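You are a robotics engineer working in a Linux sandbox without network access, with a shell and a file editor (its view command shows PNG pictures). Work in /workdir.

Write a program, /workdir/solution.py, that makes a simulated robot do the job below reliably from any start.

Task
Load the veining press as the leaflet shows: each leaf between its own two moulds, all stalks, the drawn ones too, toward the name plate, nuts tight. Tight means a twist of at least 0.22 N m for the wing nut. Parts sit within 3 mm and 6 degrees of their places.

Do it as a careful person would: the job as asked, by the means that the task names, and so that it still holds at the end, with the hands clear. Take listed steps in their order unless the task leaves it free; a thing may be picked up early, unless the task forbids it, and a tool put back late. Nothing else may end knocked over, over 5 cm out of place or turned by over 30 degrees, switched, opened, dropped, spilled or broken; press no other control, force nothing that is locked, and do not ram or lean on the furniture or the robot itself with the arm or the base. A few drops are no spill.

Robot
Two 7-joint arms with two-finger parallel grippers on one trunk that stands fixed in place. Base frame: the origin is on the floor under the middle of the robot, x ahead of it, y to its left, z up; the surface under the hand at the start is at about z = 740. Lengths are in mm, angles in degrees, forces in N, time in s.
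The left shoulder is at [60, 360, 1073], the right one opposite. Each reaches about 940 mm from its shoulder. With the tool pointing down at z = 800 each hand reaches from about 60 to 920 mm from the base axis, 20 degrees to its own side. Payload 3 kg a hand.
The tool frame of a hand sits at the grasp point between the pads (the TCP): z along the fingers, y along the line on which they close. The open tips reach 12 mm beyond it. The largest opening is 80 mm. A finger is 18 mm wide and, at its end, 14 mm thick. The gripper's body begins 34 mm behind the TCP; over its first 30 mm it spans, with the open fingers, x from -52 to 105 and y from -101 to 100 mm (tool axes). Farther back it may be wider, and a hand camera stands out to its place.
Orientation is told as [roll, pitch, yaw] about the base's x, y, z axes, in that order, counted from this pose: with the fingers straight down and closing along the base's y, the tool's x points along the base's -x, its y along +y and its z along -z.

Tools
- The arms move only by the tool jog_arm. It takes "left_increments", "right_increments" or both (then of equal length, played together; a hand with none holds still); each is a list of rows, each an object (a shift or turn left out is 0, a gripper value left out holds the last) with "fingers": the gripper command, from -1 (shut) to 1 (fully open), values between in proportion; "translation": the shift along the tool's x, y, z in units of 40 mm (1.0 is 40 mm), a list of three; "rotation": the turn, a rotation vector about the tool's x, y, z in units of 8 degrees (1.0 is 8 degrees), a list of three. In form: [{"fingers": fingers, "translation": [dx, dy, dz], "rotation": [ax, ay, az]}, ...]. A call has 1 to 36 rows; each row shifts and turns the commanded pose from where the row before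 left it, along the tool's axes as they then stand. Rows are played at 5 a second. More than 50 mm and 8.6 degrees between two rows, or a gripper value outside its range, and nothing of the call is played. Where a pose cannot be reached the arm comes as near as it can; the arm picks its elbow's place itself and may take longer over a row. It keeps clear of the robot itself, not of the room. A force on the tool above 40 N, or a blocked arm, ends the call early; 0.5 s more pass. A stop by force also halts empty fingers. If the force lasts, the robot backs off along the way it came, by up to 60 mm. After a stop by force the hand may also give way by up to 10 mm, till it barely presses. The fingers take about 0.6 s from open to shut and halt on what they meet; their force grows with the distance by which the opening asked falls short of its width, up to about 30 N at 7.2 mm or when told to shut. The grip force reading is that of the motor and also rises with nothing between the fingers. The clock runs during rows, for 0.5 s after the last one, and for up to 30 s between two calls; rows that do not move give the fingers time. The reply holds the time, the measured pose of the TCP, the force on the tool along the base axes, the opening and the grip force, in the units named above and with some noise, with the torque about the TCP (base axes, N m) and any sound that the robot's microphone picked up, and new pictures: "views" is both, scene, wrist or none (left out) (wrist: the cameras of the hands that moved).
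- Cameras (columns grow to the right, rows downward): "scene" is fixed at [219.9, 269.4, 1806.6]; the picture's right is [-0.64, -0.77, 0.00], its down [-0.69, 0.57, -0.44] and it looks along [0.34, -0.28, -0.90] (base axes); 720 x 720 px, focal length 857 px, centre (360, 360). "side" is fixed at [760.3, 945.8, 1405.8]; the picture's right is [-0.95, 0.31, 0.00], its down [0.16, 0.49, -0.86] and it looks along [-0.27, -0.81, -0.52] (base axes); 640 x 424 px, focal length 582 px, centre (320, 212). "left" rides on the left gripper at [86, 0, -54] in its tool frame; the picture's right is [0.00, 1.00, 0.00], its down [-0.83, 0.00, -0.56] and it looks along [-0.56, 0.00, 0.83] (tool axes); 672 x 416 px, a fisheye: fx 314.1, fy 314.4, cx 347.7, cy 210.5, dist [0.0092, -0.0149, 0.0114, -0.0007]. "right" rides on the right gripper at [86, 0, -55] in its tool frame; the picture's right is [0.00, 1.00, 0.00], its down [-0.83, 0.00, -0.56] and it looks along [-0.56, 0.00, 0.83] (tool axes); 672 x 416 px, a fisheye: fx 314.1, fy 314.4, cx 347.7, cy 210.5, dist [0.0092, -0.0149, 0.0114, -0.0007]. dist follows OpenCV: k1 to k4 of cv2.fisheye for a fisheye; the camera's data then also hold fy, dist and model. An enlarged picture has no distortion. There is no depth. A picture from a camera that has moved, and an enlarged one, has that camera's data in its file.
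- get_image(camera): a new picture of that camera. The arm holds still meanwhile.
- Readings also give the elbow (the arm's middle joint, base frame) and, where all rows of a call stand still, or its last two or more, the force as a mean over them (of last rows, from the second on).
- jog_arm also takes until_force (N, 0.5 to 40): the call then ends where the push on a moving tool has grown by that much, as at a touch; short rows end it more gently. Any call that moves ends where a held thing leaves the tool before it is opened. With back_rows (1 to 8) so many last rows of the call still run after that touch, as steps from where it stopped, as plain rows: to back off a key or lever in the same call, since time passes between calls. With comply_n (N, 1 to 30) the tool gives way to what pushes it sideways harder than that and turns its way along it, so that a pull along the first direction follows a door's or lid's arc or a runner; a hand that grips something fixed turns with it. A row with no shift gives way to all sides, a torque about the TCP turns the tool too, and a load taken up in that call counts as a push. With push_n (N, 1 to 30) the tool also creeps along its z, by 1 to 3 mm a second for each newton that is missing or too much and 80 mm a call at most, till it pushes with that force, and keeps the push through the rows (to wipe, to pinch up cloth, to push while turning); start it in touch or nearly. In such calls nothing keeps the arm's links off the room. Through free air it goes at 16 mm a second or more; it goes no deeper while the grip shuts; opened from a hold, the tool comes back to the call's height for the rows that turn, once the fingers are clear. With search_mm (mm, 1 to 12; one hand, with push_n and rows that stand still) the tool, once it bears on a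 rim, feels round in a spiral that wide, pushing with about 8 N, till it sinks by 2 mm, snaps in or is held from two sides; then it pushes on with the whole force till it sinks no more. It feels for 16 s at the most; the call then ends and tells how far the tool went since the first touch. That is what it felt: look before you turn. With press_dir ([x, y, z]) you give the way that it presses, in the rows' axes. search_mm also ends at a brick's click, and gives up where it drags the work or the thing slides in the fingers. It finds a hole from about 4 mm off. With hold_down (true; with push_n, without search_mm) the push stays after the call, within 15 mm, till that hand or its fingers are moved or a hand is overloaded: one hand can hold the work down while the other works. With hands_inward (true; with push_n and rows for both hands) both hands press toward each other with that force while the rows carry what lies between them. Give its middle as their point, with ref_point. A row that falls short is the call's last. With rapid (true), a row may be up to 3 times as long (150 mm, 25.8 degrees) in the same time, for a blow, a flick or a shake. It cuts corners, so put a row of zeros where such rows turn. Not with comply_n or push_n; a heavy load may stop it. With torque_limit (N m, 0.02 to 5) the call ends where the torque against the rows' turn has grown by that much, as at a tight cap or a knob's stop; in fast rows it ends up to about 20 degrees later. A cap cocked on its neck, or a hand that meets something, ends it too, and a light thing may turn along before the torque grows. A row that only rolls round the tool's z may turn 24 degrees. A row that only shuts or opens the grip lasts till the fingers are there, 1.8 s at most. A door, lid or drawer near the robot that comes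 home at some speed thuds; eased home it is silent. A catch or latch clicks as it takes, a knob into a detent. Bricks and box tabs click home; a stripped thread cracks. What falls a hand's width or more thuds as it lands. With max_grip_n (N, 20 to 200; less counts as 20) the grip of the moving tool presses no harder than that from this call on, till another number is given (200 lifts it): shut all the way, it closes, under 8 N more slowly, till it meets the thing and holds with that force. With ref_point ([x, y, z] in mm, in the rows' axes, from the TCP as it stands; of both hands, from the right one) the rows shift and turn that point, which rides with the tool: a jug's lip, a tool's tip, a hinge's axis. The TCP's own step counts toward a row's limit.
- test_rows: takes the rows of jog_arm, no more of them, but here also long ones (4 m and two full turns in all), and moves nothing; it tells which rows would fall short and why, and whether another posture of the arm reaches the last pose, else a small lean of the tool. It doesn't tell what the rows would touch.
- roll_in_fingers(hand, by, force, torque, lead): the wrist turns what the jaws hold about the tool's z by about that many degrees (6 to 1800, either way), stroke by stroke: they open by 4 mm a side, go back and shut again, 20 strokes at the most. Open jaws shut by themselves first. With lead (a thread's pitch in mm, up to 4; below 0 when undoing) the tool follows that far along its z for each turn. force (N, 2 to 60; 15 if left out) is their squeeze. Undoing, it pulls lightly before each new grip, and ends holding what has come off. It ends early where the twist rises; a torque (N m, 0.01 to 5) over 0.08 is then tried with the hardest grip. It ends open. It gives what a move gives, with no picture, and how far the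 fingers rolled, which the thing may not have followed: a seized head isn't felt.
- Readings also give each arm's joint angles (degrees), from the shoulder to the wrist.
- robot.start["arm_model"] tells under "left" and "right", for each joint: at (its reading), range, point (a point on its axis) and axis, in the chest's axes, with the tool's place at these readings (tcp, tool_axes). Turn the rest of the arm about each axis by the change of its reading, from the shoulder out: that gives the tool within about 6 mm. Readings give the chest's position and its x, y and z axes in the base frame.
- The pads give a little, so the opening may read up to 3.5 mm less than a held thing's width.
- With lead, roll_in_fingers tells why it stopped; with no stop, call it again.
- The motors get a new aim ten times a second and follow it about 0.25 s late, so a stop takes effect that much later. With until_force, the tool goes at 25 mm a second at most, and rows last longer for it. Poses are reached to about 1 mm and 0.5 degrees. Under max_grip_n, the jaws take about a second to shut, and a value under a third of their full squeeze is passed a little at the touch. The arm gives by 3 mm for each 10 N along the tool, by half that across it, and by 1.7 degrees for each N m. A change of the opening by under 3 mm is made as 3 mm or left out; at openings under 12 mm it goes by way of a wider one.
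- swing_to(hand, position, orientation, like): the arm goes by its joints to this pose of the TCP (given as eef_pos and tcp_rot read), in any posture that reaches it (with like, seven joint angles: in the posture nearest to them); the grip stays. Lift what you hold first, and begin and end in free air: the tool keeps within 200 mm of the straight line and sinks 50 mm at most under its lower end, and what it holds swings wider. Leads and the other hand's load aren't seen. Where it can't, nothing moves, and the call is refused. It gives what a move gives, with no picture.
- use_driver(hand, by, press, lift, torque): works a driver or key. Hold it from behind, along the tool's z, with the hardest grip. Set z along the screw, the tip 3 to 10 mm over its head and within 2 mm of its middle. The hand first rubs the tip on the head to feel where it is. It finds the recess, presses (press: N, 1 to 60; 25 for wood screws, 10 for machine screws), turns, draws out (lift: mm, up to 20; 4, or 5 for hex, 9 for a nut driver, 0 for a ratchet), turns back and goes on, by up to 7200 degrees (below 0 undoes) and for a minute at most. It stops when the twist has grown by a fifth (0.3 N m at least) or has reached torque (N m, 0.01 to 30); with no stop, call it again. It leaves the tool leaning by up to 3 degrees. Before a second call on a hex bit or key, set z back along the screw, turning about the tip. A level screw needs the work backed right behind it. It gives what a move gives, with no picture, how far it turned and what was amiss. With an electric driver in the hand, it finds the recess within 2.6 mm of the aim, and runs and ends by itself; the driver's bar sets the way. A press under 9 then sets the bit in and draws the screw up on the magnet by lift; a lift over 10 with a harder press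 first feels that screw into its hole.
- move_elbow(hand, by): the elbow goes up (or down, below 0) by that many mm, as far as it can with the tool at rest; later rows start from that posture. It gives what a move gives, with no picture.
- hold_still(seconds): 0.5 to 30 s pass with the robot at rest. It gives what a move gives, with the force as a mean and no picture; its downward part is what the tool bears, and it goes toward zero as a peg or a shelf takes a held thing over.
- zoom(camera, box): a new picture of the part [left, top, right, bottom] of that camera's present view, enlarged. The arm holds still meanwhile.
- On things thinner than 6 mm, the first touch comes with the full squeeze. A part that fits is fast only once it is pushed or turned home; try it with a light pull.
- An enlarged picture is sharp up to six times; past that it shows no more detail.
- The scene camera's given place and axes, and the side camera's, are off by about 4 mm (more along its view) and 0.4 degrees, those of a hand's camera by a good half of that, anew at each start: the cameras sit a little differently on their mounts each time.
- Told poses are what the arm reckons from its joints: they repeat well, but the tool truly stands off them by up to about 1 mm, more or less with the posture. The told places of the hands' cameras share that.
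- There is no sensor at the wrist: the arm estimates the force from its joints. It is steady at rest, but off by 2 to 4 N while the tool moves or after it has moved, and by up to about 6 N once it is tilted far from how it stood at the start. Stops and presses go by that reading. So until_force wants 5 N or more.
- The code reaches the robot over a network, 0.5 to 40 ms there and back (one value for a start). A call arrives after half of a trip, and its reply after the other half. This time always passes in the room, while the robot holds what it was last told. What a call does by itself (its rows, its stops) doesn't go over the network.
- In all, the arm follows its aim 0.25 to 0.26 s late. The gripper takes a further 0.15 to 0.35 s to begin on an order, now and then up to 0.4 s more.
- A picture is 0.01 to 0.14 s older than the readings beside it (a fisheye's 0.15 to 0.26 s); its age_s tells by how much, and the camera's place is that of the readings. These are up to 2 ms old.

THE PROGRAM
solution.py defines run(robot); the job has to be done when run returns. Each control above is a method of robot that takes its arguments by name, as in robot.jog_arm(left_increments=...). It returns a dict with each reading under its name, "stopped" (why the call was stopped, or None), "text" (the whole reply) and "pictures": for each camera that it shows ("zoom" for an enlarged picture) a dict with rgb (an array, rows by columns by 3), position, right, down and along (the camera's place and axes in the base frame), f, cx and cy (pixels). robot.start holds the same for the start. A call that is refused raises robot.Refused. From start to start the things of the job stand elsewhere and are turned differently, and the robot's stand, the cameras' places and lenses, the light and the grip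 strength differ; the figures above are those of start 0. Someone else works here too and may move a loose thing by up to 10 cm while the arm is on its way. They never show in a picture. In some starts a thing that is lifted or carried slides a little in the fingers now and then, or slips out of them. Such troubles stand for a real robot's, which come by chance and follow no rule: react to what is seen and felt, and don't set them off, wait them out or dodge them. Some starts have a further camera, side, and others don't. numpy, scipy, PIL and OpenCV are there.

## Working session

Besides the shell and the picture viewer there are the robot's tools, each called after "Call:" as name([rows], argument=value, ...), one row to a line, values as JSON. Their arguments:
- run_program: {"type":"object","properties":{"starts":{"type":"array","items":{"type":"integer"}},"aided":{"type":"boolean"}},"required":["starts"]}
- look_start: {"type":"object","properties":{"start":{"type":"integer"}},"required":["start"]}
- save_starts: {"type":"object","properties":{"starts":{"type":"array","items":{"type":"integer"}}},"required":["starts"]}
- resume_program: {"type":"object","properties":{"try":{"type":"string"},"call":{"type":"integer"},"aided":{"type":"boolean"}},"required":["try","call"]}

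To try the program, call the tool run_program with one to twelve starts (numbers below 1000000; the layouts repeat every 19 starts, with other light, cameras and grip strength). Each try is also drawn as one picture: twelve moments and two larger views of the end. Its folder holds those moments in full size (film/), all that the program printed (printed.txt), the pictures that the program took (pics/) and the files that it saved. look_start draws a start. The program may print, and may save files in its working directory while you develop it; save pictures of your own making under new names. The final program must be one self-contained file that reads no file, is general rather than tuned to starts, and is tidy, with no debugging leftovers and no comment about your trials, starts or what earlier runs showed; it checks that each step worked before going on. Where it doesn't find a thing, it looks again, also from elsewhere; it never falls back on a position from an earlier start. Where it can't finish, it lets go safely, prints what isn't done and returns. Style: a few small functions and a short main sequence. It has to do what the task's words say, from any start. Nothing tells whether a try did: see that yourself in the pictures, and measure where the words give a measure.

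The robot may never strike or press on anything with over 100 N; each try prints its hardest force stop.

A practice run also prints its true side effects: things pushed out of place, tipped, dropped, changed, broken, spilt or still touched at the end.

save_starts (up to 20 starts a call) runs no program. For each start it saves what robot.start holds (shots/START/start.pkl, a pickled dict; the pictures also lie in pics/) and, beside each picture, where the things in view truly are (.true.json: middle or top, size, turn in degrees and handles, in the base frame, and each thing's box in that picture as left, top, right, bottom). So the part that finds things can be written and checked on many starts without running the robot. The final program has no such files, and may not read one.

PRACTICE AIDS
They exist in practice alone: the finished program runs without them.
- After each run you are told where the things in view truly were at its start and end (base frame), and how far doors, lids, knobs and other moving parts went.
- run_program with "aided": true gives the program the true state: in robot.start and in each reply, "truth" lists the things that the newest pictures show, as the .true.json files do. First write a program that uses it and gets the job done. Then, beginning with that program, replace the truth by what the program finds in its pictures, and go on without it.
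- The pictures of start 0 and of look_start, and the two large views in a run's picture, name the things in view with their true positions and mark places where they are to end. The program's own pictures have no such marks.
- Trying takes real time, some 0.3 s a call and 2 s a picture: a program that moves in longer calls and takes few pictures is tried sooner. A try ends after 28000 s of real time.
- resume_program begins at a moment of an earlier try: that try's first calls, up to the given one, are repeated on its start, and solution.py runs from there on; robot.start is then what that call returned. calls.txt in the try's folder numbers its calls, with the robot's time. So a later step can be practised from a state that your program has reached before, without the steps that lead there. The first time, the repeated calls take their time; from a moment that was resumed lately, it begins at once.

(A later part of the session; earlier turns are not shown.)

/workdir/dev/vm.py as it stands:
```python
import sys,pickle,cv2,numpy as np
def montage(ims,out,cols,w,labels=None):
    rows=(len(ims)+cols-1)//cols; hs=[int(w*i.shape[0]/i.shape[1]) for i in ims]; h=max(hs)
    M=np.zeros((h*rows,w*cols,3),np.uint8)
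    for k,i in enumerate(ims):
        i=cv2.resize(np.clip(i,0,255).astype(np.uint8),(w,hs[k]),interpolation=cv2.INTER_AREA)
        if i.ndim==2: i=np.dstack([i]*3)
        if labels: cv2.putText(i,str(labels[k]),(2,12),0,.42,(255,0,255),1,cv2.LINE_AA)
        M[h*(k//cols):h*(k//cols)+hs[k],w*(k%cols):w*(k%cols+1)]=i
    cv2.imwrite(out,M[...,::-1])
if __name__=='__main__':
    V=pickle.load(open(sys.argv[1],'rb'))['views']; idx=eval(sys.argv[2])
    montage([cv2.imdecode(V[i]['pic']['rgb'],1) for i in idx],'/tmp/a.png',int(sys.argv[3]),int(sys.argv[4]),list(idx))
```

```bash
cd /workdir && cat src/e_arm.py src/f_bench.py
```

```text
# ---------------------------------------------------------------- arms

class Arm:
    """One arm with its gripper and its camera."""

    def __init__(self, robot, side):
        self.robot, self.side, self.sign = robot, side, 1 if side == "left" else -1
        self.shoulder = pose((*robot.start["arm_model"][side]["point"][0][:2], robot.start["chest position"][2]))
        self.read(robot.start)
        self.aim = self.pose
        self.lens = robot.start["pictures"][side]
        self.mount = inv(self.pose) @ camera_pose(self.lens)
        self.mount_error, self.table_colour = np.eye(4), np.zeros(3)
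        self.part = self.hold = None      # what the fingers hold, and its pose in the tool frame

    def read(self, reply):
        roll, pitch, yaw = reply[self.side + "_tcp_rot"]
        self.pose = pose(reply[self.side + "_eef_pos"], yaw, pitch, roll) @ DOWN
        self.width = reply[self.side + "_grip_width"]
        self.last_joint = reply[self.side + "_joint angles"][6]

    def heading(self, T):
        return bearing(T[:2, 3] - self.shoulder[:2, 3])

    def wrist(self, T, near=WRIST_MIDDLE):
        """About what the last joint reads at this pose of the tool."""
        return wrap(self.sign * (yaw_of(T) - self.heading(T)), near)

    def strain(self, T):
        """Grows as the pose nears the ends of the arm's reach or of the last joint's range."""
        reach = norm(carry(T, (0, 0, -210)) - self.shoulder[:3, 3])
        twist = abs(self.wrist(T) - WRIST_MIDDLE)
        return (reach / 400 + max(reach - 765, 0) ** 2 / 300 + max(380 - reach, 0) / 20
                + twist / 200 + max(twist - 130, 0) / 15)

    def rows(self, start, goal, wrist, step, turn_step):
        """Rows of a straight move, turning the way that keeps the last joint in its range."""
        swing = wrap(self.heading(goal) - self.heading(start))
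        turn = self.sign * (self.wrist(goal) - self.wrist(start, wrist)) + swing
        if abs(wrap(turn)) < 10 and apart(start, goal) < 120:
            turn = wrap(turn)
        lean = step_between(pose(yaw=turn) @ start, goal) * [0, 0, 0, 1, 1, 1]
        shift = goal[:3, 3] - start[:3, 3]
        count = int(max(norm(shift) / step, (abs(turn) + norm(lean)) / turn_step)) + 1
        path = []
        for share in np.linspace(0, 1, count + 1):
            path.append(pose(yaw=share * turn) @ start @ nudge(share * lean))
            path[-1][:3, 3] = start[:3, 3] + share * shift
        steps = [step_between(a, b) for a, b in zip(path, path[1:])]
        return [{"translation": list(s[:3] / 40), "rotation": list(s[3:] / 8)} for s in steps]

    def jog(self, rows, **options):
        """Plays the rows; returns why they were stopped, if they were."""
        for first in range(0, len(rows), 36):
            reply = self.robot.jog_arm(**{self.side + "_increments": rows[first:first + 36]}, **options)
            self.read(reply)
            if reply["stopped"]:
                self.aim = self.pose
                return reply["stopped"]

    def go(self, goal, step=40, **limit):
        """A straight move. Given a limit of force or torque, it may end early and then says so."""
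        stopped = self.jog(self.rows(self.aim, goal, self.last_joint, step, 8) + [{}] * 2, **limit)
        if stopped and not limit:
            raise Trouble(f"the {self.side} arm was stopped: {stopped}")
        if not stopped:
            miss = step_between(goal, self.pose)
            self.aim = goal @ nudge(miss * np.where(abs(miss) > [1.2] * 3 + [0.6] * 3, 1, 0.5))
        return bool(stopped)

    def lower(self, goal, force=8):
        """Goes gently toward the goal; returns how far above it a touch ended the move."""
        return self.pose[2, 3] - goal[2, 3] if self.go(goal, 5, until_force=force) else 0

    def rise(self, height=CARRY):
        if self.aim[2, 3] < height - 3:
            self.go(at_height(self.aim, height), 25)

    def travel(self, goal):
        """Up to a safe height, across and down."""
        self.rise()
        self.go(at_height(goal, max(CARRY, goal[2, 3])))
        if goal[2, 3] < CARRY:
            self.go(goal)

    def park(self):
        self.travel(pose((380, 75 + 405 * self.sign, TABLE + 310)) @ DOWN)

    def reaches(self, *goals):
        rows, start, wrist = [], self.aim, self.last_joint
        for goal in goals:
            rows += self.rows(start, goal, wrist, 300, 60)
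            start, wrist = goal, self.wrist(goal)
        return "in reach" in self.robot.test_rows(**{self.side + "_increments": rows})["text"]

    def grip(self, opening):
        self.jog([{"fingers": min(opening, 80) / 40 - 1}, {}])

    def check_grip(self):
        if not -3.7 < self.width - self.part.span < 1.5:
            part, self.part = self.part, None
            raise Trouble(f"the {part.name} is not in the fingers")

    def look(self, points):
        """An enlarged picture of these points, taken once the arm has come to rest."""
        self.read(self.robot.hold_still(seconds=0.6))
        v = carry(inv(self.pose @ self.mount @ self.mount_error), points)
        off_axis = norm(v[:, :2], axis=1, keepdims=True) + 1e-9
        pixels = self.lens["f"] * np.arctan2(off_axis, v[:, 2:]) * v[:, :2] / off_axis
        pixels += [self.lens["cx"], self.lens["cy"]]
        size = np.array(self.lens["rgb"].shape[1::-1])
        low, high = np.clip(pixels.min(0) - 8, 0, size - 40), np.clip(pixels.max(0) + 8, 40, size)
        reply = self.robot.zoom(camera=self.side, box=[int(n) for n in (*low, *high)])
        return View(self, reply["pictures"]["zoom"])

    def look_at(self, part, T, margin=12):
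        return self.look(carry(T, box(*np.transpose([part.corners.min(0) - margin, part.corners.max(0) + margin]))))

    def face(self, T, spin=0, distance=135):
        """Points the tool at a place from above, leaning as far as the reach needs."""
        lean = np.clip((apart(self.shoulder, T) - 700) / 7, 0, 25)
        self.travel(pose(T[:3, 3], self.heading(T), -lean) @ pose((0, 0, distance), spin) @ DOWN)


# ---------------------------------------------------------------- the table

@lru_cache
def hand_faces(opening):
    return [ConvexHull(piece).equations for piece in fingers(opening) + HAND]


def pierce(points, pieces):
    return any((points @ faces[:, :3].T + faces[:, 3] < 0).all(1).any() for faces in pieces)


class Bench:
    """The two arms and what they have seen of the table."""

    def __init__(self, robot):
        self.arms = [Arm(robot, side) for side in ("left", "right")]
        self.arm = self.arms[1]           # the one at work; the other is parked
        self.views, self.surveys = [], 0
        self.emptied = []                 # places cleared since the last survey
        self.press = self.foot = self.bare = None
        self.stack, self.nuts = BASE_TOP, {}
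        self.setbacks = 0                 # in the present step

    def use(self, arm):
        if arm is not self.arm:
            self.arm.park()
        self.arm = arm
        return arm

    def nearest_arm(self, T):
        return self.use(min(self.arms, key=lambda arm: apart(arm.shoulder, T) - 80 * (arm is self.arm)))

    def survey(self):
        """Pictures of the whole table, each time from other places."""
        ahead, aside, height = [(0, 180, 395), (40, 110, 330), (-30, 250, 360)][self.surveys % 3]
        self.views, self.emptied = [], []
        for arm in sorted(self.arms, key=lambda arm: arm is not self.arm):
            self.use(arm).grip(80)
            y = 130 + arm.sign * aside
            for x in (600 + ahead, 370):
                arm.travel(pose((x, y, TABLE + height)) @ DOWN)
                self.views.append(arm.look(box((x - 100, x + 340), (y - 320, y + 320), (TABLE,))))
            arm.table_colour += np.nanmedian([view.colour(AREA[::4, 20:240:4]) for view in self.views[-2:]], (0, 1, 2))
        self.bare = likeness(self.views, AREA, "table") > 0.25
        self.surveys += 1

    def behind_leaflet(self, points, margin):
        x, y, z = (points - self.foot).T
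        return (abs(y) < LEAFLET_WIDTH / 2 + 25) & (x + margin > z / LEAFLET_SLOPE)

    def press_points(self):
        tops = [grid(np.linspace(-x, x, 36), np.linspace(-y, y, 20), z).reshape(-1, 3)
                for x, y, z in ((86, 46, BASE_TOP), (70, 29, self.stack))]
        studs = [ring(6, z, x, 8) for x in STUDS for z in np.arange(STUD_TOP + 2, self.stack, -5)]
        nuts = [ring(radius, z, x) for x in self.nuts for radius in (8, 15, 22) for z in (105, 116)]
        return carry(self.press, np.vstack(tops + studs + nuts))

    def clearance(self, ground=()):
        """A test of whether the hand has room at a pose; ground holds further points to keep off."""
        hard = np.vstack([self.press_points(), *ground])
        clutter = AREA[::3, ::3][~self.bare[::3, ::3]] + (0, 0, 28)

        def clear(tool, opening):
            tips, body = carry(tool, np.vstack(fingers(opening))), carry(tool, np.vstack(HAND))
            faces = hand_faces(opening)
            return not (tips[:, 2].min() < TABLE + 0.6 or body[:, 2].min() < TABLE + 6
                        or self.behind_leaflet(tips, 1).any() or self.behind_leaflet(body, 6).any()
                        or pierce(carry(inv(tool), hard), faces)
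                        or body[:, 2].min() < TABLE + 28 and pierce(carry(inv(tool), clutter), faces[2:]))
        return clear

    def free_spots(self):
        """Three roomy places on the bare table, near the press and this arm."""
        room = 2 * cv2.distanceTransform(np.pad(self.bare, 1).astype(np.uint8), cv2.DIST_L2, 5)[1:-1, 1:-1]
        to_press, to_arm = (norm(AREA[..., :2] - T[:2, 3], axis=2) for T in (self.press, self.arm.shoulder))
        merit = np.minimum(room, 130) - 0.15 * abs(to_press - 260) - 0.2 * abs(to_arm - 580)
        spots = []
        for _ in range(3):
            spots.append(AREA[np.unravel_index(merit.argmax(), merit.shape)])
            merit[norm(AREA - spots[-1], axis=2) < 70] = -np.inf
        return spots

    def candidates(self, part):
        """Where the survey shows something like the part, the likeliest first."""
        found = sorted((found for rest in {part.rests[0], part.rests[-1]}
                        for found in spot(self.views, part, AREA, TABLE + rest)), key=lambda found: -found[0])
        places = []
        for score, T in found:
            taken = any(apart(T, other) < 25 for other in places + [at for p, at in self.emptied if p is part])
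            on_press = self.stack > BASE_TOP and (abs(carry(inv(self.press), T[:3, 3])[:2]) < (90, 50)).all()
            if score > max(0.1, 0.4 * found[0][0]) and not (taken or on_press or self.behind_leaflet(T[:3, 3] * (1, 1, 0) + (0, 0, TABLE), 8)):
                places.append(T)
        return places[:4]

    def measure(self, part, guess):
        """The part's pose from a close look near the guess, and the picture; no pose if it isn't there."""
        arm = self.nearest_arm(guess)
        arm.grip(80)
        if part is NUT:
            middle, views = at_height(guess, guess[2, 3] + 12), []
            for spin in (-55, 0, 55):
                arm.face(middle, spin, 125)
                views.append(arm.look(middle[:3, 3] + box((-36, 36), (-36, 36), (-10, 10))))
            T, share = nut_pose(views, middle[:3, 3])
            return (T if share > 0.55 else None), views[1]
        reach = abs(part.corners).max() + 30
        arm.face(guess, distance=max(135, reach + 50))
        view = arm.look_at(part, guess, 30) if reach > 100 else arm.look(guess[:3, 3] + box(*[(-reach, reach)] * 2, (0,)))
        area = guess[:3, 3] + grid(*[np.arange(-reach - 15, reach + 15)] * 2, 0)
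        levels = [TABLE + rest for rest in part.rests] if guess[2, 3] < TABLE + 20 else [guess[2, 3]]
        guesses = [spot([view], part, area, level)[0][1] for level in levels]
        for slack in ((6, 6, 0.5, 0.5, 0.5, 6), (6, 6, 6, 12, 12, 6)):
            T, share = max((fit([view], part, G, slack) for G in guesses), key=lambda found: found[1])
            if share > 0.72:
                break
        return (T if share > 0.6 else None), view

    def find(self, part, accept=lambda view, T: T):
        """The measured pose of a part on the table that is accepted."""
        for guess in self.candidates(part):
            T, view = self.measure(part, guess)
            if T is not None and (T := accept(view, T)) is not None:
                return T
        raise Trouble(f"no {part.name} was found")

    def measure_press(self, place):
        """Looks at the press from beside the tool's place on it, past what the hand holds."""
        arm = self.arm
        for _ in range(3):
            above = raised(self.press, 20)
            above[:3, :3] = place[:3, :3]
            arm.travel(min((above @ pose((-10, side, -130)) for side in (-90, 90)), key=arm.strain))
            blockers = [carry(self.press, slab(142, 60, self.stack))]
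            blockers += arm.part.at(arm.pose @ arm.hold) if arm.part else []
            guess = pose((*self.press[:2, 3], TABLE), yaw_of(self.press))
            T, share = fit([arm.look_at(BASE, guess)], BASE, guess, (3, 3, 0.4, 0.05, 0.05, 3), blockers=blockers)
            if share > 0.55:
                self.press = T
                return
            arm.go(raised(arm.aim, 170))
            view = arm.look(guess[:3, 3] + box((-200, 200), (-200, 200), (0,)))
            T = spot([view], BASE, guess[:3, 3] + grid(*[np.arange(-210, 210, 2.0)] * 2, 0), TABLE)[0][1]
            self.press = min((T, T @ pose(yaw=180)), key=lambda way: abs(wrap(yaw_of(way) - yaw_of(guess))))
        raise Trouble("the press cannot be measured")


def calibrate(bench, arm):
    """Measures the base from all round, and with it how the arm's camera sits; returns the pictures."""
    bench.use(arm)
    eyes = [bench.press @ pose((0, 0, 30), yaw, lean) @ pose((0, 0, 150)) @ DOWN
            for yaw in (0, 90, 180, 270) for lean in (-22, 15)]
    views, seen = [], []
    for eye in sorted(eyes, key=arm.wrist):
        if arm.reaches(eye):
            arm.travel(eye)
            view = arm.look_at(BASE, bench.press, 20)
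            T, share = fit([view], BASE, bench.press, (20, 20, 5, 1, 1, 5), (10, 6, 3, 1.5))
            if share > 0.5:
                views.append(view)
                seen.append(T)
    if len(views) < 4:
        raise Trouble("the base cannot be measured")
    x = np.zeros(12)
    for reach in (1.5, 1, 0.8):
        found = [match_edges(view, BASE, T, reach, []) for view, T in zip(views, seen)]

        def residuals(x):
            arm.mount_error = nudge(x[:6])
            return np.concatenate([misses(v, bench.press @ nudge(x[6:]), m)[m[3] > EDGE] for v, m in zip(views, found)])

        for tolerance in (3, 1, 0.2):
            x = adjust(residuals, x, (9, 9, 9, 1, 1, 1, 20, 20, 2, 0.3, 0.3, 9), tolerance)
        arm.mount_error = nudge(x[:6])
        seen = [bench.press @ nudge(x[6:])] * len(views)
    bench.press = pose((*seen[0][:2, 3], TABLE), yaw_of(seen[0]))
    return views


def get_ready(bench):
    """Finds the base, its name plate and the leaflet, and calibrates both hand cameras."""
    if not bench.views:
        bench.survey()
    score, bench.press = spot(bench.views, BASE, AREA, TABLE)[0]
    if score < 0.3:
        raise Trouble("the base was not found")
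    views = [view for arm in sorted(bench.arms, key=lambda arm: arm is not bench.arm) for view in calibrate(bench, arm)]
    front, back = (name_plate_seen(views, bench.press @ pose(yaw=yaw)) for yaw in (0, 180))
    if abs(front - back) < 0.04:
        raise Trouble("the name plate was not found")
    bench.press = bench.press @ pose(yaw=0 if front > back else 180)
    roughly = pose(leaflet_foot(bench.views))
    arm = bench.nearest_arm(roughly)
    arm.face(roughly @ pose((-30, 0, 0)), distance=220)
    bench.foot = leaflet_foot(bench.views + [arm.look(carry(roughly, box((-40, 40), (-230, 230), (0,))))])
```

```bash
cd /workdir && cat src/g_handle.py src/h_steps.py dev/trace.py
```

```text
# ---------------------------------------------------------------- picking and placing

def grips_on(part, T, board=None):
    """The tool's poses for gripping the part at T, each with a cost."""
    leans = range(-15, 16, 5)
    if part is NUT:
        frame, yaws, leans = pose(carry(T, (0, 0, 16.5)), bearing(T[:, 0]) + 90), (0, 180), range(-55, 56, 5)
        on_pad = [(0, 2.5), (0, 5), (0, 7), (3, 6), (-3, 6), (0, 8.5), (3, 8), (-3, 8), (6, 7), (-6, 7), (7.5, 8), (-7.5, 8)]
    elif part is WASHER:
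        frame, leans = pose(carry(T, (0, 0, 1)), 0 if board is None else yaw_of(board) + 90), range(-35, 36, 5)
        yaws = range(0, 360, 30) if board is None else (0, 180, -20, 20, 160, 200)
        on_pad = [(0, 9.5), (4, 9.5), (-4, 9.5), (0, 11), (0, 11.7)]
    elif part in LEAVES.values():
        frame, yaws, on_pad = T @ pose((0, -50, 0)), (-90,), [(0, 8), (0, 10), (4, 9), (-4, 9)]
    else:
        frame, yaws, on_pad = T @ pose((0, 0, 5)), (0, 180), [(-15, 9), (-10, 9), (-15, 10.5), (-18, 9)]
    return [(abs(lean) / 20 + 0.4 * rank, frame @ pose(yaw=yaw, pitch=lean) @ DOWN @ pose((-x, 0, -z)))
            for yaw in yaws for lean in leans for rank, (x, z) in enumerate(on_pad)]


def plan(bench, grips, T, goals, opening, most_lean=90):
    """The easiest arm, grip and goal for moving a thing from T, or None; after a setback it tries others."""
    clear, random = bench.clearance(), np.random.default_rng(bench.setbacks)
    options = []
    for (cost, grip), arm in product(grips, bench.arms):
        cost += arm.strain(grip) + 0.3 * (arm is not bench.arm) + min(bench.setbacks, 2) * random.random()
        if cost < 25:
            options += [(cost + extra + arm.strain(place), arm, grip, goal, place) for extra, goal in goals
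                        for place in [goal @ inv(T) @ grip] if tilt_of(place @ DOWN) < most_lean]
    failed = []
    for _, arm, grip, goal, place in sorted(options, key=lambda option: option[0]):
        if not any(arm is other and abs(tool - like).max() < 8 and abs(tool - like)[:3, :3].max() < 0.05
                   for other, like in failed for tool in (grip, place)) and clear(place, opening):
            there = [at_height(grip, CARRY), grip]
            if arm.reaches(*there, there[0], at_height(place, CARRY), place):
                return bench.use(arm), grip, goal
            failed.append((arm, place if arm.reaches(*there) else grip))
            if len(failed) > 20:
                break


def take(bench, part, T, grip):
    """Has a last look at the part, grips it and lifts it."""
    arm = bench.arm
    arm.grip(part.opening)
    arm.travel(raised(grip, 60))
    seen, share = fit([arm.look_at(part, T)], part, T, (3, 3, 1, 1, 1, 3), (3, 1.5, 0.8))
    if share < 0.45:
        raise Trouble(f"the {part.name} has been moved")
    grip = pose(seen[:3, 3], wrap(yaw_of(seen @ inv(T)))) @ pose(-T[:3, 3]) @ grip
    arm.go(raised(grip, 20))
    if arm.lower(grip) > 4:
        raise Trouble(f"the fingers are blocked beside the {part.name}")
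    arm.grip(0)
    arm.part, arm.hold = part, inv(arm.pose) @ seen
    arm.check_grip()
    bench.emptied.append((part, T))
    arm.go(raised(arm.aim, 20), 10)
    arm.rise()
    arm.check_grip()


def measure_hold(arm):
    arm.check_grip()
    held = arm.pose @ arm.hold
    view = arm.look_at(arm.part, held)
    T, share = fit([view], arm.part, held, (4, 4, 4, 6, 6, 6))
    if share < 0.5:
        raise Trouble(f"the {arm.part.name} has slipped in the fingers")
    arm.hold = inv(arm.pose) @ T


def release(arm):
    opening, arm.part = arm.part.opening, None
    arm.grip(opening)
    arm.go(raised(arm.aim, 15), 10)
    arm.rise()


def set_down(arm, goal):
    """Puts what the hand holds on the table."""
    place = goal @ inv(arm.hold)
    place = raised(place, max(0, TABLE + 0.8 - carry(place, np.vstack(fingers(arm.width)))[:, 2].min()))
    arm.travel(raised(place, 20))
    arm.lower(place, 6)
    release(arm)


def table_places(bench, part):
    """Poses on the bare table, with costs. A nut rights itself from a small tilt, or else lies with its wings to the robot."""
    places = []
    for at, yaw, roll in product(bench.free_spots(), range(0, 360, 30), (0, -15, 15, -28, 28, -116, 116) if part is NUT else (0,)):
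        T = pose(at, yaw, roll=roll)
        T = raised(T, TABLE + 1 - min(carry(T, part.corners)[:, 2].min(), TABLE if roll == 0 else np.inf))
        cost = abs(roll) / 20 if abs(roll) < 90 else 14 + 4 * T[0, 2]
        places += [(cost, T), (cost + 1, raised(T, 4))]
    return places


def pull(bench, part, T, by):
    """Draws a flat part toward the robot, with the finger tips behind it."""
    edge = T @ pose((0, abs(part.corners[:, 1]).max() + 5, part.top - 5.5), yaw=90)
    clear = bench.clearance()
    hooks = [(abs(lean - 20) / 10, edge @ pose(pitch=-lean) @ pose(yaw=spin) @ DOWN @ pose((-corner, 0, -12)))
             for lean in range(10, 36, 5) for spin, corner in ((0, 9), (180, -9))]
    choice = plan(bench, [hook for hook in hooks if clear(hook[1], 60)], T, [(0, T @ pose((0, -by - 3, 0)))], 60)
    if not choice:
        raise Trouble(f"the {part.name} is out of reach")
    arm, hook, goal = choice
    arm.grip(60)
    arm.travel(raised(hook, 20))
    if arm.lower(hook) > 2:
        raise Trouble(f"the fingers are blocked behind the {part.name}")
    arm.lower(goal @ inv(T) @ arm.aim, 20)
    arm.go(pose(3 * T[:3, 1] + (0, 0, 12)) @ arm.aim, 10)
    arm.rise()


def away_from_robot(T):
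    return T if T[0, 1] > 0 else T @ pose(yaw=180)


def make_room(bench, part, T):
    """Draws a plate off the leaflet until the hand fits over it, and first the cork block where that is in the way."""
    T, clear = away_from_robot(T), bench.clearance()
    for by in range(4, 100, 2):
        drawn = T @ pose((0, -by, 0))
        if any(clear(grip, part.opening) for _, grip in grips_on(part, drawn @ pose((0, 4, 0)))[::4]):
            break
    needed = carry(drawn, np.vstack([box((-69, 69), (-part.span / 2 - 3,), (0,)), box((-25, 25), (-part.span / 2 - 21,), (0,))]))
    if part is BAR:
        bench.survey()
        cork = away_from_robot(bench.find(CORK))
        x, y, _ = carry(inv(cork), needed).T
        overlap = 23 - y[(abs(x) < 112) & (y > -40)].min(initial=23)
        if overlap > 0:
            pull(bench, CORK, cork, min(overlap + 1, 40))
    pull(bench, part, T, by)
    return drawn


def board_under(bench, T):
    """The pose of the nut board that a thing lies on or against, its x axis toward the thing; or None."""
    for guess in bench.candidates(BOARD):
        if (abs(carry(inv(guess), T[:3, 3])[:2]) < (75, 40)).all():
            board, _ = fit([bench.arm.look_at(BOARD, guess)], BOARD, guess, (6, 6, 0.3, 0.1, 0.1, 6))
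            return board if carry(inv(board), T[:3, 3])[0] > 0 else board @ pose(yaw=180)


def fetch(bench, part, T, seats, most_lean):
    """Lifts the part at T in a grip that suits one of its seats on the press; returns that seat."""
    for _ in range(5):
        board = board_under(bench, T) if part in (WASHER, NUT) else None
        ground = [] if board is None else [carry(board, grid(np.linspace(-60, 60, 81), np.linspace(-18, 18, 25), 8.5).reshape(-1, 3)),
                                           carry(board, np.vstack([ring(3.5, z, 25, 12) for z in (11, 14, 17)]))]
        clear = bench.clearance(ground)
        grips = [(cost, grip) for cost, grip in grips_on(part, T, board)
                 if clear(grip, part.opening) and clear(grip, part.span)]
        if not grips and part.span > 30 and part is not NUT:
            guess = make_room(bench, part, T)
        elif choice := plan(bench, grips, T, [(0, bench.press @ seat) for seat in seats], part.opening, most_lean):
            take(bench, part, T, choice[1])
            return inv(bench.press) @ choice[2]
        elif choice := plan(bench, grips, T, table_places(bench, part), part.opening):
            arm, grip, guess = choice
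            take(bench, part, T, grip)
            measure_hold(arm)
            set_down(arm, guess)
            guess = at_height(guess, TABLE)
        else:
            raise Trouble(f"the {part.name} is out of reach")
        moved, view = bench.measure(part, guess)
        if moved is None:
            raise Trouble(f"the {part.name} is not where it was put")
        T = read_mould(view, moved)[0] if part in MOULDS.values() else moved
    raise Trouble(f"no grip was found for the {part.name}")


def line_up(bench, seat):
    """Measures the press and the held part; returns the tool's pose that puts the part on the seat."""
    arm = bench.arm
    bench.measure_press(bench.press @ seat @ inv(arm.hold))
    measure_hold(arm)
    return bench.press @ seat @ inv(arm.hold)


def slide_on(bench, place):
    """Lowers the held part over the studs, feeling round a little where it catches."""
    arm = bench.arm
    entry = bench.press[2, 3] + STUD_TOP - (place @ arm.hold)[2, 3]
    stops = [height for height in (entry - 7, entry - 20) if height > 4] + [0]
    arm.travel(raised(place, entry + 14))
    arm.go(raised(place, entry + 4), 5)
    arm.go(raised(place, entry + 3), 5)
    for shift in np.vstack([(0, 0, 0), ring(0.7, 0, count=6), ring(1.5, 0, count=8)]):
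        aim = pose(shift) @ place
        if shift.any():
            arm.go(at_height(aim, arm.pose[2, 3] + 3), 5)
        while stops and arm.lower(raised(aim, stops[0])) < 1.5:
            stops.pop(0)
        if not stops:
            return arm.check_grip()
    raise Trouble(f"the {arm.part.name} does not go onto the studs")


def let_go(bench):
    """Puts down whatever the hand still holds and raises the hand."""
    arm = bench.arm
    try:
        arm.jog([{}] * 3)
        if arm.part:
            arm.check_grip()
            arm.rise()
            held = arm.pose @ arm.hold
            lowest = min(carry(held, arm.part.corners)[:, 2].min(), held[2, 3])
            set_down(arm, pose(bench.free_spots()[0] + (0, 0, 1) - (*held[:2, 3], lowest)) @ held)
    except Trouble:
        arm.part = None
    arm.grip(arm.width + 12)
    arm.rise()


# ---------------------------------------------------------------- the steps

def lies_on(bench, part, seat, slack):
    """The part's pose if a look shows it about on that seat, or None."""
    arm, goal = bench.arm, bench.press @ seat
    arm.grip(80)
    arm.travel(min((pose(goal[:3, 3], yaw_of(goal) + yaw) @ pose((0, 0, 115)) @ DOWN for yaw in (90, 270)), key=arm.strain))
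    T, share = fit([arm.look_at(part, goal)], part, goal, slack, (3, 1.5, 0.8))
    return T if share > 0.5 else None


def seated(bench, part, seat):
    T = lies_on(bench, part, seat, (2, 2, 2, 2, 2, 3))
    off = np.inf if T is None else step_between(bench.press @ seat, T)
    return (abs(off) < (2, 2, 2.5, 4, 4, 4)).all()


def stack_plate(bench, part, upper=False):
    """Puts a mould or the bar over the studs."""
    def wanted(view, T):
        if part is BAR:
            return T
        T, is_upper = read_mould(view, T)
        return T if is_upper == upper else None

    seat = pose((0, 0, bench.stack))
    if not (bench.setbacks and seated(bench, part, seat)):
        seats = [seat, seat @ pose(yaw=180)] if part is BAR else [seat]
        slide_on(bench, line_up(bench, fetch(bench, part, bench.find(part, wanted), seats, 16)))
        release(bench.arm)
        if not seated(bench, part, seat):
            raise Trouble(f"the {part.name} is not seated")
    bench.stack += part.top


def lay_leaf(bench, part):
    """Lays a leaf in the hollow of the top mould."""
    seat = pose((0, 0, bench.stack - 2))
    T = bench.measure(part, bench.press @ seat)[0] if bench.setbacks else None
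    if T is None or not seated(bench, part, seat):
        fetch(bench, part, bench.find(part) if T is None else T, [raised(seat, 1)], 16)
        place = line_up(bench, raised(seat, 1))
        bench.arm.travel(raised(place, 12))
        bench.arm.lower(place, 6)
        release(bench.arm)
        if not seated(bench, part, seat):
            raise Trouble(f"the {part.name} does not lie in its hollow")


def put_washer(bench, stud):
    """Puts a washer over a stud, as far down as the fingers allow."""
    seat = pose((stud, 0, bench.stack))
    if not (bench.setbacks and seated(bench, WASHER, seat)):
        seats = [pose((stud, 0, STUD_TOP - 3.3), yaw) for yaw in range(0, 360, 30)]
        place = line_up(bench, fetch(bench, WASHER, bench.find(WASHER), seats, 36))
        room = carry(place, np.vstack(fingers(WASHER.span)))[:, 2].min() - (bench.press @ seat)[2, 3]
        slide_on(bench, raised(place, 1 - room))
        release(bench.arm)
        if not seated(bench, WASHER, seat):
            raise Trouble("the washer is not on its stud")


def screwed(nut, angle):
    """The nut's pose after turning down by that angle."""
    return at_height(nut @ pose(yaw=-angle), max(nut[2, 3] - PITCH * angle / 360, TABLE + NUT_SEAT))


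def start_nut(bench, stud):
    """Sets a nut on a stud and gives it a first long turn, pressing lightly; returns its pose."""
    seats = [pose((stud, 0, STUD_TOP - 2.5), yaw) for yaw in range(0, 360, 90)]
    seat = fetch(bench, NUT, bench.find(NUT), seats, 4)
    arm = bench.arm
    seat = seat @ pose(yaw=135 - arm.sign * (arm.wrist(bench.press @ seat @ inv(arm.hold)) - WRIST_MIDDLE))
    slide_on(bench, line_up(bench, seat))
    nut, hold, arm.part = bench.press @ seat, arm.hold, None
    for angle in (0, 90, 90, 90):
        nut = screwed(nut, angle)
        arm.go(raised(nut, -1.5) @ inv(hold), torque_limit=0.6)
    return nut


def nut_on(bench, stud):
    """The pose of the nut that stands on this stud, or None."""
    top = bench.press @ pose((stud, 0, NUT_SEAT))
    T, _ = bench.measure(NUT, top)
    return None if T is None or apart(T, top) > 3 or tilt_of(T) > 8 else pose(T[:3, 3], yaw_of(T))


def run_down(arm, nut):
    """Turns the nut by the flats of its wings until they pry the fingers apart, which takes over 0.5 N m."""
    for _ in range(18):
        holds = [pose((0, 0, 23.5), yaw) @ DOWN for yaw in (0, 180)]
        hold = min(holds, key=lambda hold: abs(arm.sign * (arm.wrist(nut @ hold) - WRIST_MIDDLE) - 60))
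        stroke = arm.sign * (arm.wrist(nut @ hold) - WRIST_MIDDLE) + 90
        arm.grip(54)
        if arm.pose[2, 3] > nut[2, 3] + 30:
            arm.travel(nut @ hold)
        else:
            arm.go(nut @ hold)
        arm.grip(0)
        if not 2 < arm.width < 7:
            raise Trouble("the fingers miss the wings of the nut")
        count = 1 if nut[2, 3] > TABLE + NUT_SEAT + 2.2 else int(stroke / 18) + 1
        for _ in range(count):
            nut = screwed(nut, stroke / count)
            if arm.go(nut @ hold, torque_limit=0.8) or arm.width > 5.3:
                arm.grip(54)
                return arm.rise()
    raise Trouble("the nut does not get tight")


def fasten_nut(bench, stud):
    """Screws a nut onto the stud, unless one is there, and tightens it."""
    nut = nut_on(bench, stud) if stud in bench.nuts else None
    if nut is None:
        bench.nuts.pop(stud, None)
        nut = start_nut(bench, stud)
    elif nut[2, 3] > TABLE + NUT_SEAT + 1.7 and not bench.setbacks:
        raise Trouble("the nut is not down on its washer")
    bench.nuts[stud] = True
    run_down(bench.arm, nut)


def insist(bench, step, *details):
    """Does a step; after a setback it frees the hand, looks the table over again and starts the step anew."""
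    for bench.setbacks in range(6):
        try:
            return step(bench, *details)
        except Trouble as trouble:
            print(f"Setback: {trouble}")
            let_go(bench)
            bench.survey()
    raise Trouble("too many setbacks")


def run(robot):
    steps = [("measuring the press", get_ready)]
    for colour, mould in MOULDS.items():
        steps += [(f"lower {mould.name}", stack_plate, mould), (LEAVES[colour].name, lay_leaf, LEAVES[colour]),
                  (f"upper {mould.name}", stack_plate, mould, True)]
    steps += [(BAR.name, stack_plate, BAR), ("looking for the small parts", Bench.survey)]
    steps += [(WASHER.name, put_washer, stud) for stud in STUDS]
    steps += [(name, fasten_nut, stud) for name in (NUT.name, "last check of a nut") for stud in STUDS]
    bench = Bench(robot)
    try:
        bench.use(bench.arms[0])
        while steps:
            insist(bench, *steps[0][1:])
            steps.pop(0)
        bench.arm.park()
    except (Trouble, robot.Refused) as trouble:
        print(f"Stopped: {trouble}. Not done: {', '.join(step[0] for step in steps)}")


#TRACE
import pickle, time, traceback, os
np.set_printoptions(precision=1, suppress=True, linewidth=200)
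LOG=[]; ST=dict(t=0,n=0,truth={},bench=None,dump=[])
_vinit=View.__init__
def _init(self,arm,pic):
    _vinit(self,arm,pic); p=dict(pic); p['rgb']=cv2.imencode('.jpg',pic['rgb'],[1,97])[1]; self.n=len(LOG)
    self.rec=dict(pic=p,side=arm.side,pose=arm.pose,width=arm.width,mount=arm.mount_error,table=arm.table_colour,fits=[],arm=None); LOG.append(self.rec)
View.__init__=_init
def say(*a): print(f"[{ST['n']} {ST['t']:.0f}s]",*a)
def ps(T): return None if T is None else f"{T[:3,3]} y{yaw_of(T):.1f} t{min(tilt_of(T),999):.1f}"
_fit=fit
def fit(views,part,guess,slack,reaches=(5,3,1.5,.8),blockers=()):
    T,q=_fit(views,part,guess,slack,reaches,blockers)
    for v in views: v.rec['fits'].append((part.name,T,q,guess,list(blockers))); v.rec['mount']=v.arm.mount_error
    if len(views)==1 and not ST.get('quiet'): say('  fit',part.name,'v%d'%views[0].n,'q%.2f'%q,ps(T),'d',step_between(guess,T))
    return T,q
def wrapf(name,show,quiet=False,owner=None):
    f=getattr(owner,name) if owner else globals()[name]
    def g(*a,**k):
        if quiet: ST['quiet']=True
        try: r=f(*a,**k)
        finally:
            if quiet: ST['quiet']=False
        s=show(r,*a,**k)
        if s: say(name,s)
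        return r
    setattr(owner,name,g) if owner else globals().__setitem__(name,g)
wrapf('calibrate',lambda r,b,arm:f"{arm.side} {len(r)} {np.round(step_between(np.eye(4),arm.mount_error),2).tolist()} {ps(b.press)}",True)
wrapf('get_ready',lambda r,b:f"press {ps(b.press)} foot {b.foot}")
wrapf('name_plate_seen',lambda r,*a:f"{r:.2f}")
wrapf('nut_pose',lambda r,v,n:f"v{v[0].n} q{r[1]:.2f} {ps(r[0])}")
wrapf('read_mould',lambda r,*a:f"upper {r[1]} {ps(r[0])}")
wrapf('plan',lambda r,b,g,T,goals,*a:f"{len(g)} grips: "+(f"{r[0].side} grip {ps(r[1]@DOWN)} w{r[0].wrist(r[1]):.0f} goal {ps(r[2])} w{r[0].wrist(r[2]@inv(T)@r[1]):.0f} lean {tilt_of(r[2]@inv(T)@r[1]@DOWN):.0f}" if r else 'none'))
wrapf('take',lambda r,b,p,*a:f"{p.name} w {b.arm.width}")
wrapf('lower',lambda r,arm,goal,*a:f"touch {r:.1f} at {arm.pose[:3,3]}" if r else None,owner=Arm)
wrapf('candidates',lambda r,b,p:f"{p.name} {[T[:2,3].astype(int).tolist() for T in r]}",owner=Bench)
wrapf('jog',lambda r,arm,*a,**k:r[:150] if r and 'as much as was asked' not in r else None,owner=Arm)
wrapf('run_down',lambda r,arm,n:f"from {ps(n)} strokes {ST['dump']}"+str(ST['dump'].clear() or ''))
_go=Arm.go
def go(self,goal,step=40,**k):
    r=_go(self,goal,step,**k)
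    if 'torque_limit' in k: ST['dump'].append(self.width)
    m=step_between(goal,self.pose)
    if not r and (norm(m[:3])>3.5 or norm(m[3:])>2): say('  short',self.side,m,ps(goal@DOWN))
    return r
Arm.go=go
_insist=insist
def insist(bench,step,*d):
    say('=====',step.__name__,*[getattr(x,'name',x) for x in d]); ST['bench']=bench; checkpoint(bench)
    return _insist(bench,step,*d)
def checkpoint(b): pass
class Proxy:
    def __init__(s,r): s.r=r
    def __getattr__(s,n):
        f=getattr(s.r,n)
        if n in('start','Refused'): return f
        def g(**k):
            d=f(**k); ST['n']+=1; ST['t']=d.get('time',ST['t'])
            if 'sound' in d['text'] or 'heard' in d['text']: say('SOUND',[l for l in d['text'].split('\n') if 'sound' in l or 'heard' in l])
            return d
        return g
_run=run
def run(robot):
    t0=time.time()
    try: _run(Proxy(robot))
    except Exception: traceback.print_exc(file=__import__('sys').stdout)
    pickle.dump(dict(views=LOG),open('views.pkl','wb'))
    print('\n'*3+'.'*10,'END real %.0f s'%(time.time()-t0))
```

```bash
cd /workdir && cat dev/show.py dev/off.py; ls runs/022_start2; grep -v "fit " runs/022_start2/printed.txt | cut -c1-170 | head -150
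```

```text
"""usage: show.py run idx-expr cols width : pictures of a traced run with their last fit"""
from off import *
PARTS={p.name:p for p in [BASE,BAR,CORK,BOARD,WASHER,NUT,*MOULDS.values(),*LEAVES.values()]}
def views(run):
    D=pickle.load(open(f'/workdir/runs/{run}/views.pkl','rb')); V=[]
    class Lazy:
        recs=D['views']
        def __len__(s): return len(s.recs)
        def __getitem__(s,i):
            r=s.recs[i]; a=types.SimpleNamespace(side=r['side'],mount_error=r['mount'],table_colour=r['table'],pose=r['pose'],width=r['width'])
            p=dict(r['pic']); p['rgb']=cv2.imdecode(p['rgb'],1); v=View(a,p); v.rgb=p['rgb']; v.rec=r; return v
    return Lazy()
if __name__=='__main__':
    V=views(sys.argv[1]); idx=list(eval(sys.argv[2])); ims=[]; lab=[]
    for i in idx:
        v=V[i]; F=v.rec['fits']
        if F:
            n,T,q,g,b=max(F,key=lambda f:f[2]); ims.append(overlay(v,PARTS[n],T,b)); lab.append(f'{i} {n} {q:.2f}')
        else: ims.append(v.rgb); lab.append(i)
    montage(ims,'/tmp/a.png',int(sys.argv[3]),int(sys.argv[4]),lab)
import sys,pickle,glob,types,time
sys.path.insert(0,'/workdir/dev')
import numpy as np
from vm import montage
np.set_printoptions(precision=2,suppress=True,linewidth=170)
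import os
for f in sorted(glob.glob('/workdir/src/[a-d]*.py')): exec(compile(open(f).read(),f,'exec'))
EDGE=globals().get('EDGE',.05)
def load(path):
    D=pickle.load(open(path,'rb')); arms={s:types.SimpleNamespace(side=s,mount_error=np.eye(4),table_colour=np.zeros(3)) for s in('left','right')}; V=[]
    for r in D['views']:
        a=arms[r['side']]; a.pose,a.width=r['pose'],r['width']; p=dict(r['pic']); p['rgb']=cv2.imdecode(p['rgb'],1)
        v=View(a,p); v.rgb=p['rgb']; v.tag=r.get('tag',('',)); v.tool=r['pose']; v.rec=r; V.append(v)
    for a in arms.values():
        S=[v for v in V if v.arm is a and v.tag[0]=='survey']
        if S: a.table_colour=np.nanmedian(np.concatenate([v.sample(v.project(grid(np.arange(350,760,5),v.tool[1,3]+np.arange(-220,220,5),740))).reshape(-1,3) for v in S]),0)
    return V,D.get('truth'),arms
def tpose(t):
    if 'wired' in t['name']: return pose(t['centre'],t['yaw'])@pose((0,20,0))
    return pose((*t['centre'][:2],t['foot_top_z'][0]),t['yaw'])
def overlay(v,part,T,blockers=()):
    im=v.rgb.copy()
    try:
        m=match_edges(v,part,T,.8,list(blockers)); r=misses(v,T,m)
        for q,ok in zip(v.project(carry(T,m[0])),(abs(r)<.45)&(m[3]>EDGE)): cv2.circle(im,tuple(int(x*8) for x in q),12,(0,255,0) if ok else (255,0,0),-1,cv2.LINE_AA,3)
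    except Trouble: pass
    return im
SETS=sorted(glob.glob('/workdir/runs/019_*/views.pkl')+glob.glob('/workdir/runs/020_*/views.pkl'))
calls.txt
film
film.png
pics
printed.txt
solution.py
views.pkl
[1 2s] ===== g
[49 58s] calibrate right 8 [-2.03, 1.85, 0.37, -0.15, -0.01, -0.03] [499.3 161.4 740. ] y-186.0 t0.0
[82 100s] calibrate left 8 [2.46, -0.43, -0.38, -0.15, 0.04, -0.2] [499.8 161.3 740. ] y-185.8 t0.0
[82 100s] name_plate_seen 0.03
[82 100s] name_plate_seen 0.42
[85 104s] get_ready press [499.8 161.3 740. ] y-5.8 t0.0 foot [912. 148. 740.]
[85 104s] ===== stack_plate blue mould
[85 104s] candidates blue mould [[640, 364], [776, -68]]
[89 109s] read_mould upper False [640.8 364.7 740.6] y-88.7 t0.2
[90 109s] plan 36 grips: left grip [640.5 379.7 754.6] y-88.7 t0.2 w-91 goal [499.8 161.3 758. ] y-5.8 t0.0 w19 lean 0
[100 125s] take blue mould w 55.9
[120 153s] ===== lay_leaf rose leaf
[120 153s] candidates rose leaf [[794, 52], [790, 126], [690, 126], [684, 200]]
[126 162s] plan 28 grips: left grip [743.5  52.  762.6] y-176.1 t0.2 w-152 goal [499.8 160.4 767. ] y-5.7 t0.0 w-66 lean 0
[136 179s] take rose leaf w 3.4
[152 199s] ===== stack_plate blue mould True
[152 199s] candidates blue mould [[776, -68]]
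[158 207s] read_mould upper True [778.4 -69.6 740.2] y-84.3 t0.4
[172 207s] plan 34 grips: none
[204 207s] plan 34 grips: none
Setback: the blue mould is out of reach
[227 237s] candidates blue mould [[778, -68]]
[231 242s] read_mould upper True [777.2 -69.2 739.9] y-84.5 t0.1
[232 242s] plan 34 grips: right grip [778.7 -84.1 753.9] y-264.5 t0.1 w-75 goal [500.6 160.5 767.9] y-5.1 t0.0 w-126 lean 0
[242 257s] take blue mould w 55.4
[262 285s] ===== stack_plate yellow mould
[262 285s] candidates yellow mould [[528, -24], [780, 356]]
[266 290s] read_mould upper True [527.2 -26.1 739.7] y-101.4 t0.2
[271 298s] read_mould upper False [781.7 356.7 740.5] y-81.3 t0.1
[272 298s] plan 36 grips: left grip [779.4 371.6 754.5] y-81.3 t0.1 w-82 goal [499.7 161.5 777.6] y-5.9 t0.0 w19 lean 0
[282 314s] take yellow mould w 55.9
[293 327s] lower touch 4.9 at [484.  162.3 837.3]
[295 329s] lower touch 2.1 at [484.2 162.4 834.5]
[305 345s] ===== lay_leaf round leaf
[305 345s] candidates round leaf [[784, 200], [684, 200], [690, 126], [790, 126]]
[310 352s] plan 28 grips: left grip [733.5 199.8 762.7] y-176.1 t0.2 w-163 goal [499.8 160.3 786.8] y-5.9 t0.0 w-66 lean 0
[320 370s] take round leaf w 3.4
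[335 389s] ===== stack_plate yellow mould True
[335 389s] candidates yellow mould [[528, -24]]
[339 394s] read_mould upper True [527.4 -26.  740.3] y-101.3 t0.3
[340 394s] plan 35 grips: left grip [530.4 -11.2 754.2] y-101.3 t0.3 w-63 goal [500.1 159.3 787.9] y-5.8 t0.0 w19 lean 0
[350 408s] take yellow mould w 55.6
[362 424s] lower touch 0.6 at [485.4 162.4 803.1]
[369 434s] ===== stack_plate red mould
[369 434s] candidates red mould [[548, 316], [648, -64]]
[373 440s] read_mould upper False [547.3 316.3 740.7] y-85.0 t0.1
[374 440s] plan 37 grips: left grip [546.  331.3 754.7] y-85.0 t0.1 w-82 goal [500.  160.3 797.7] y-5.9 t0.0 w19 lean 0
[384 454s] take red mould w 55.9
[395 467s] lower touch 8.5 at [485.1 162.4 839.8]
[397 470s] lower touch 8.4 at [485.5 162.2 839.7]
[399 472s] lower touch 8.1 at [485.6 162.3 839.4]
[401 474s] lower touch 8.0 at [485.2 162.3 839.3]
[403 476s] lower touch 8.0 at [484.9 162.  839.3]
[405 479s] lower touch 8.5 at [484.7 162.2 839.8]
[407 481s] lower touch 7.9 at [485.4 161.9 839.2]
[409 483s] lower touch 8.1 at [485.5 162.  839.4]
[411 485s] lower touch 7.9 at [485.7 163.1 839.2]
[413 488s] lower touch 8.1 at [485.5 162.7 839.4]
[423 502s] ===== lay_leaf willow leaf
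[423 502s] candidates willow leaf [[790, 126], [684, 200], [784, 200], [690, 126]]
[428 510s] plan 28 grips: left grip [738.5 126.  762.5] y-176.1 t0.1 w-157 goal [500.  160.3 806.9] y-5.9 t0.0 w-66 lean 0
[438 528s] take willow leaf w 3.6
[453 546s] ===== stack_plate red mould True
[453 546s] candidates red mould [[648, -64]]
[455 549s]   short left [ 6.1  2.7 -2.4  0.4  0.1  1.5] [640.5 -58.6 888.7] y-35.8 t3.6
[457 550s] read_mould upper True [648.4 -65.  740.3] y-103.3 t0.2
[497 550s] plan 35 grips: none
[537 550s] plan 35 grips: none
Setback: the red mould is out of reach
[558 578s] candidates red mould [[648, -66]]
[562 582s] read_mould upper True [648.3 -65.4 739.7] y-103.5 t0.2
[565 582s] plan 34 grips: right grip [646.  -75.1 753.7] y76.5 t0.2 w-51 goal [500.  158.7 808. ] y-5.8 t0.0 w-125 lean 0
[575 597s] take red mould w 55.6
[594 622s] ===== stack_plate press bar
[594 622s] candidates press bar [[684, 128], [296, 550], [296, -292], [296, 160]]
[600 632s] plan 34 grips: left grip [683.4 143.8 754.3] y-89.5 t0.1 w-70 goal [499.7 161.2 817.8] y-186.0 t0.0 w19 lean 0
[610 647s] take press bar w 31.7
[620 659s] lower touch 7.4 at [485.4 158.5 852.4]
[622 661s] lower touch 7.3 at [486.9 158.6 852.3]
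[624 663s] lower touch 7.2 at [486.5 158.8 852.2]
[626 665s] lower touch 7.3 at [485.3 159.5 852.3]
[628 668s] lower touch 7.4 at [484.8 157.9 852.4]
[630 670s] lower touch 7.2 at [485.8 157.7 852.2]
[632 672s] lower touch 7.4 at [487.1 157.4 852.4]
[634 674s] lower touch 7.3 at [486.8 159.  852.3]
[636 677s] lower touch 7.1 at [487.2 159.4 852.1]
[638 679s] lower touch 7.1 at [486.2 159.9 852.1]
[640 681s] lower touch 6.9 at [484.5 159.6 851.9]
[642 683s] lower touch 7.0 at [484.7 158.4 852. ]
[644 686s] lower touch 6.8 at [485.5 157.1 851.8]
[646 688s] lower touch 6.6 at [486.4 156.7 851.6]
[648 690s] lower touch 6.5 at [487.7 157.1 851.5]
Setback: the press bar does not go onto the studs
Traceback (most recent call last):
  File "solution.py", line 1171, in run
    try: _run(Proxy(robot))
         ~~~~^^^^^^^^^^^^^^
  File "solution.py", line 1099, in run
    insist(bench, *steps[0][1:])
    ~~~~~~^^^^^^^^^^^^^^^^^^^^^^
  File "solution.py", line 1156, in insist
    return _insist(bench,step,*d)
  File "solution.py", line 1079, in insist
    return step(bench, *details)
  File "solution.py", line 978, in stack_plate
    if not (bench.setbacks and seated(bench, part, seat)):
                               ~~~~~~^^^^^^^^^^^^^^^^^^^
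  File "solution.py", line 966, in seated
    return (abs(off) < (2, 2, 2.5, 4, 4, 4)).all()
            ^^^^^^^^^^^^^^^^^^^^^^^^^^^^^^^
TypeError: '<' not supported between instances of 'float' and 'tuple'



.......... END real 582 s
```

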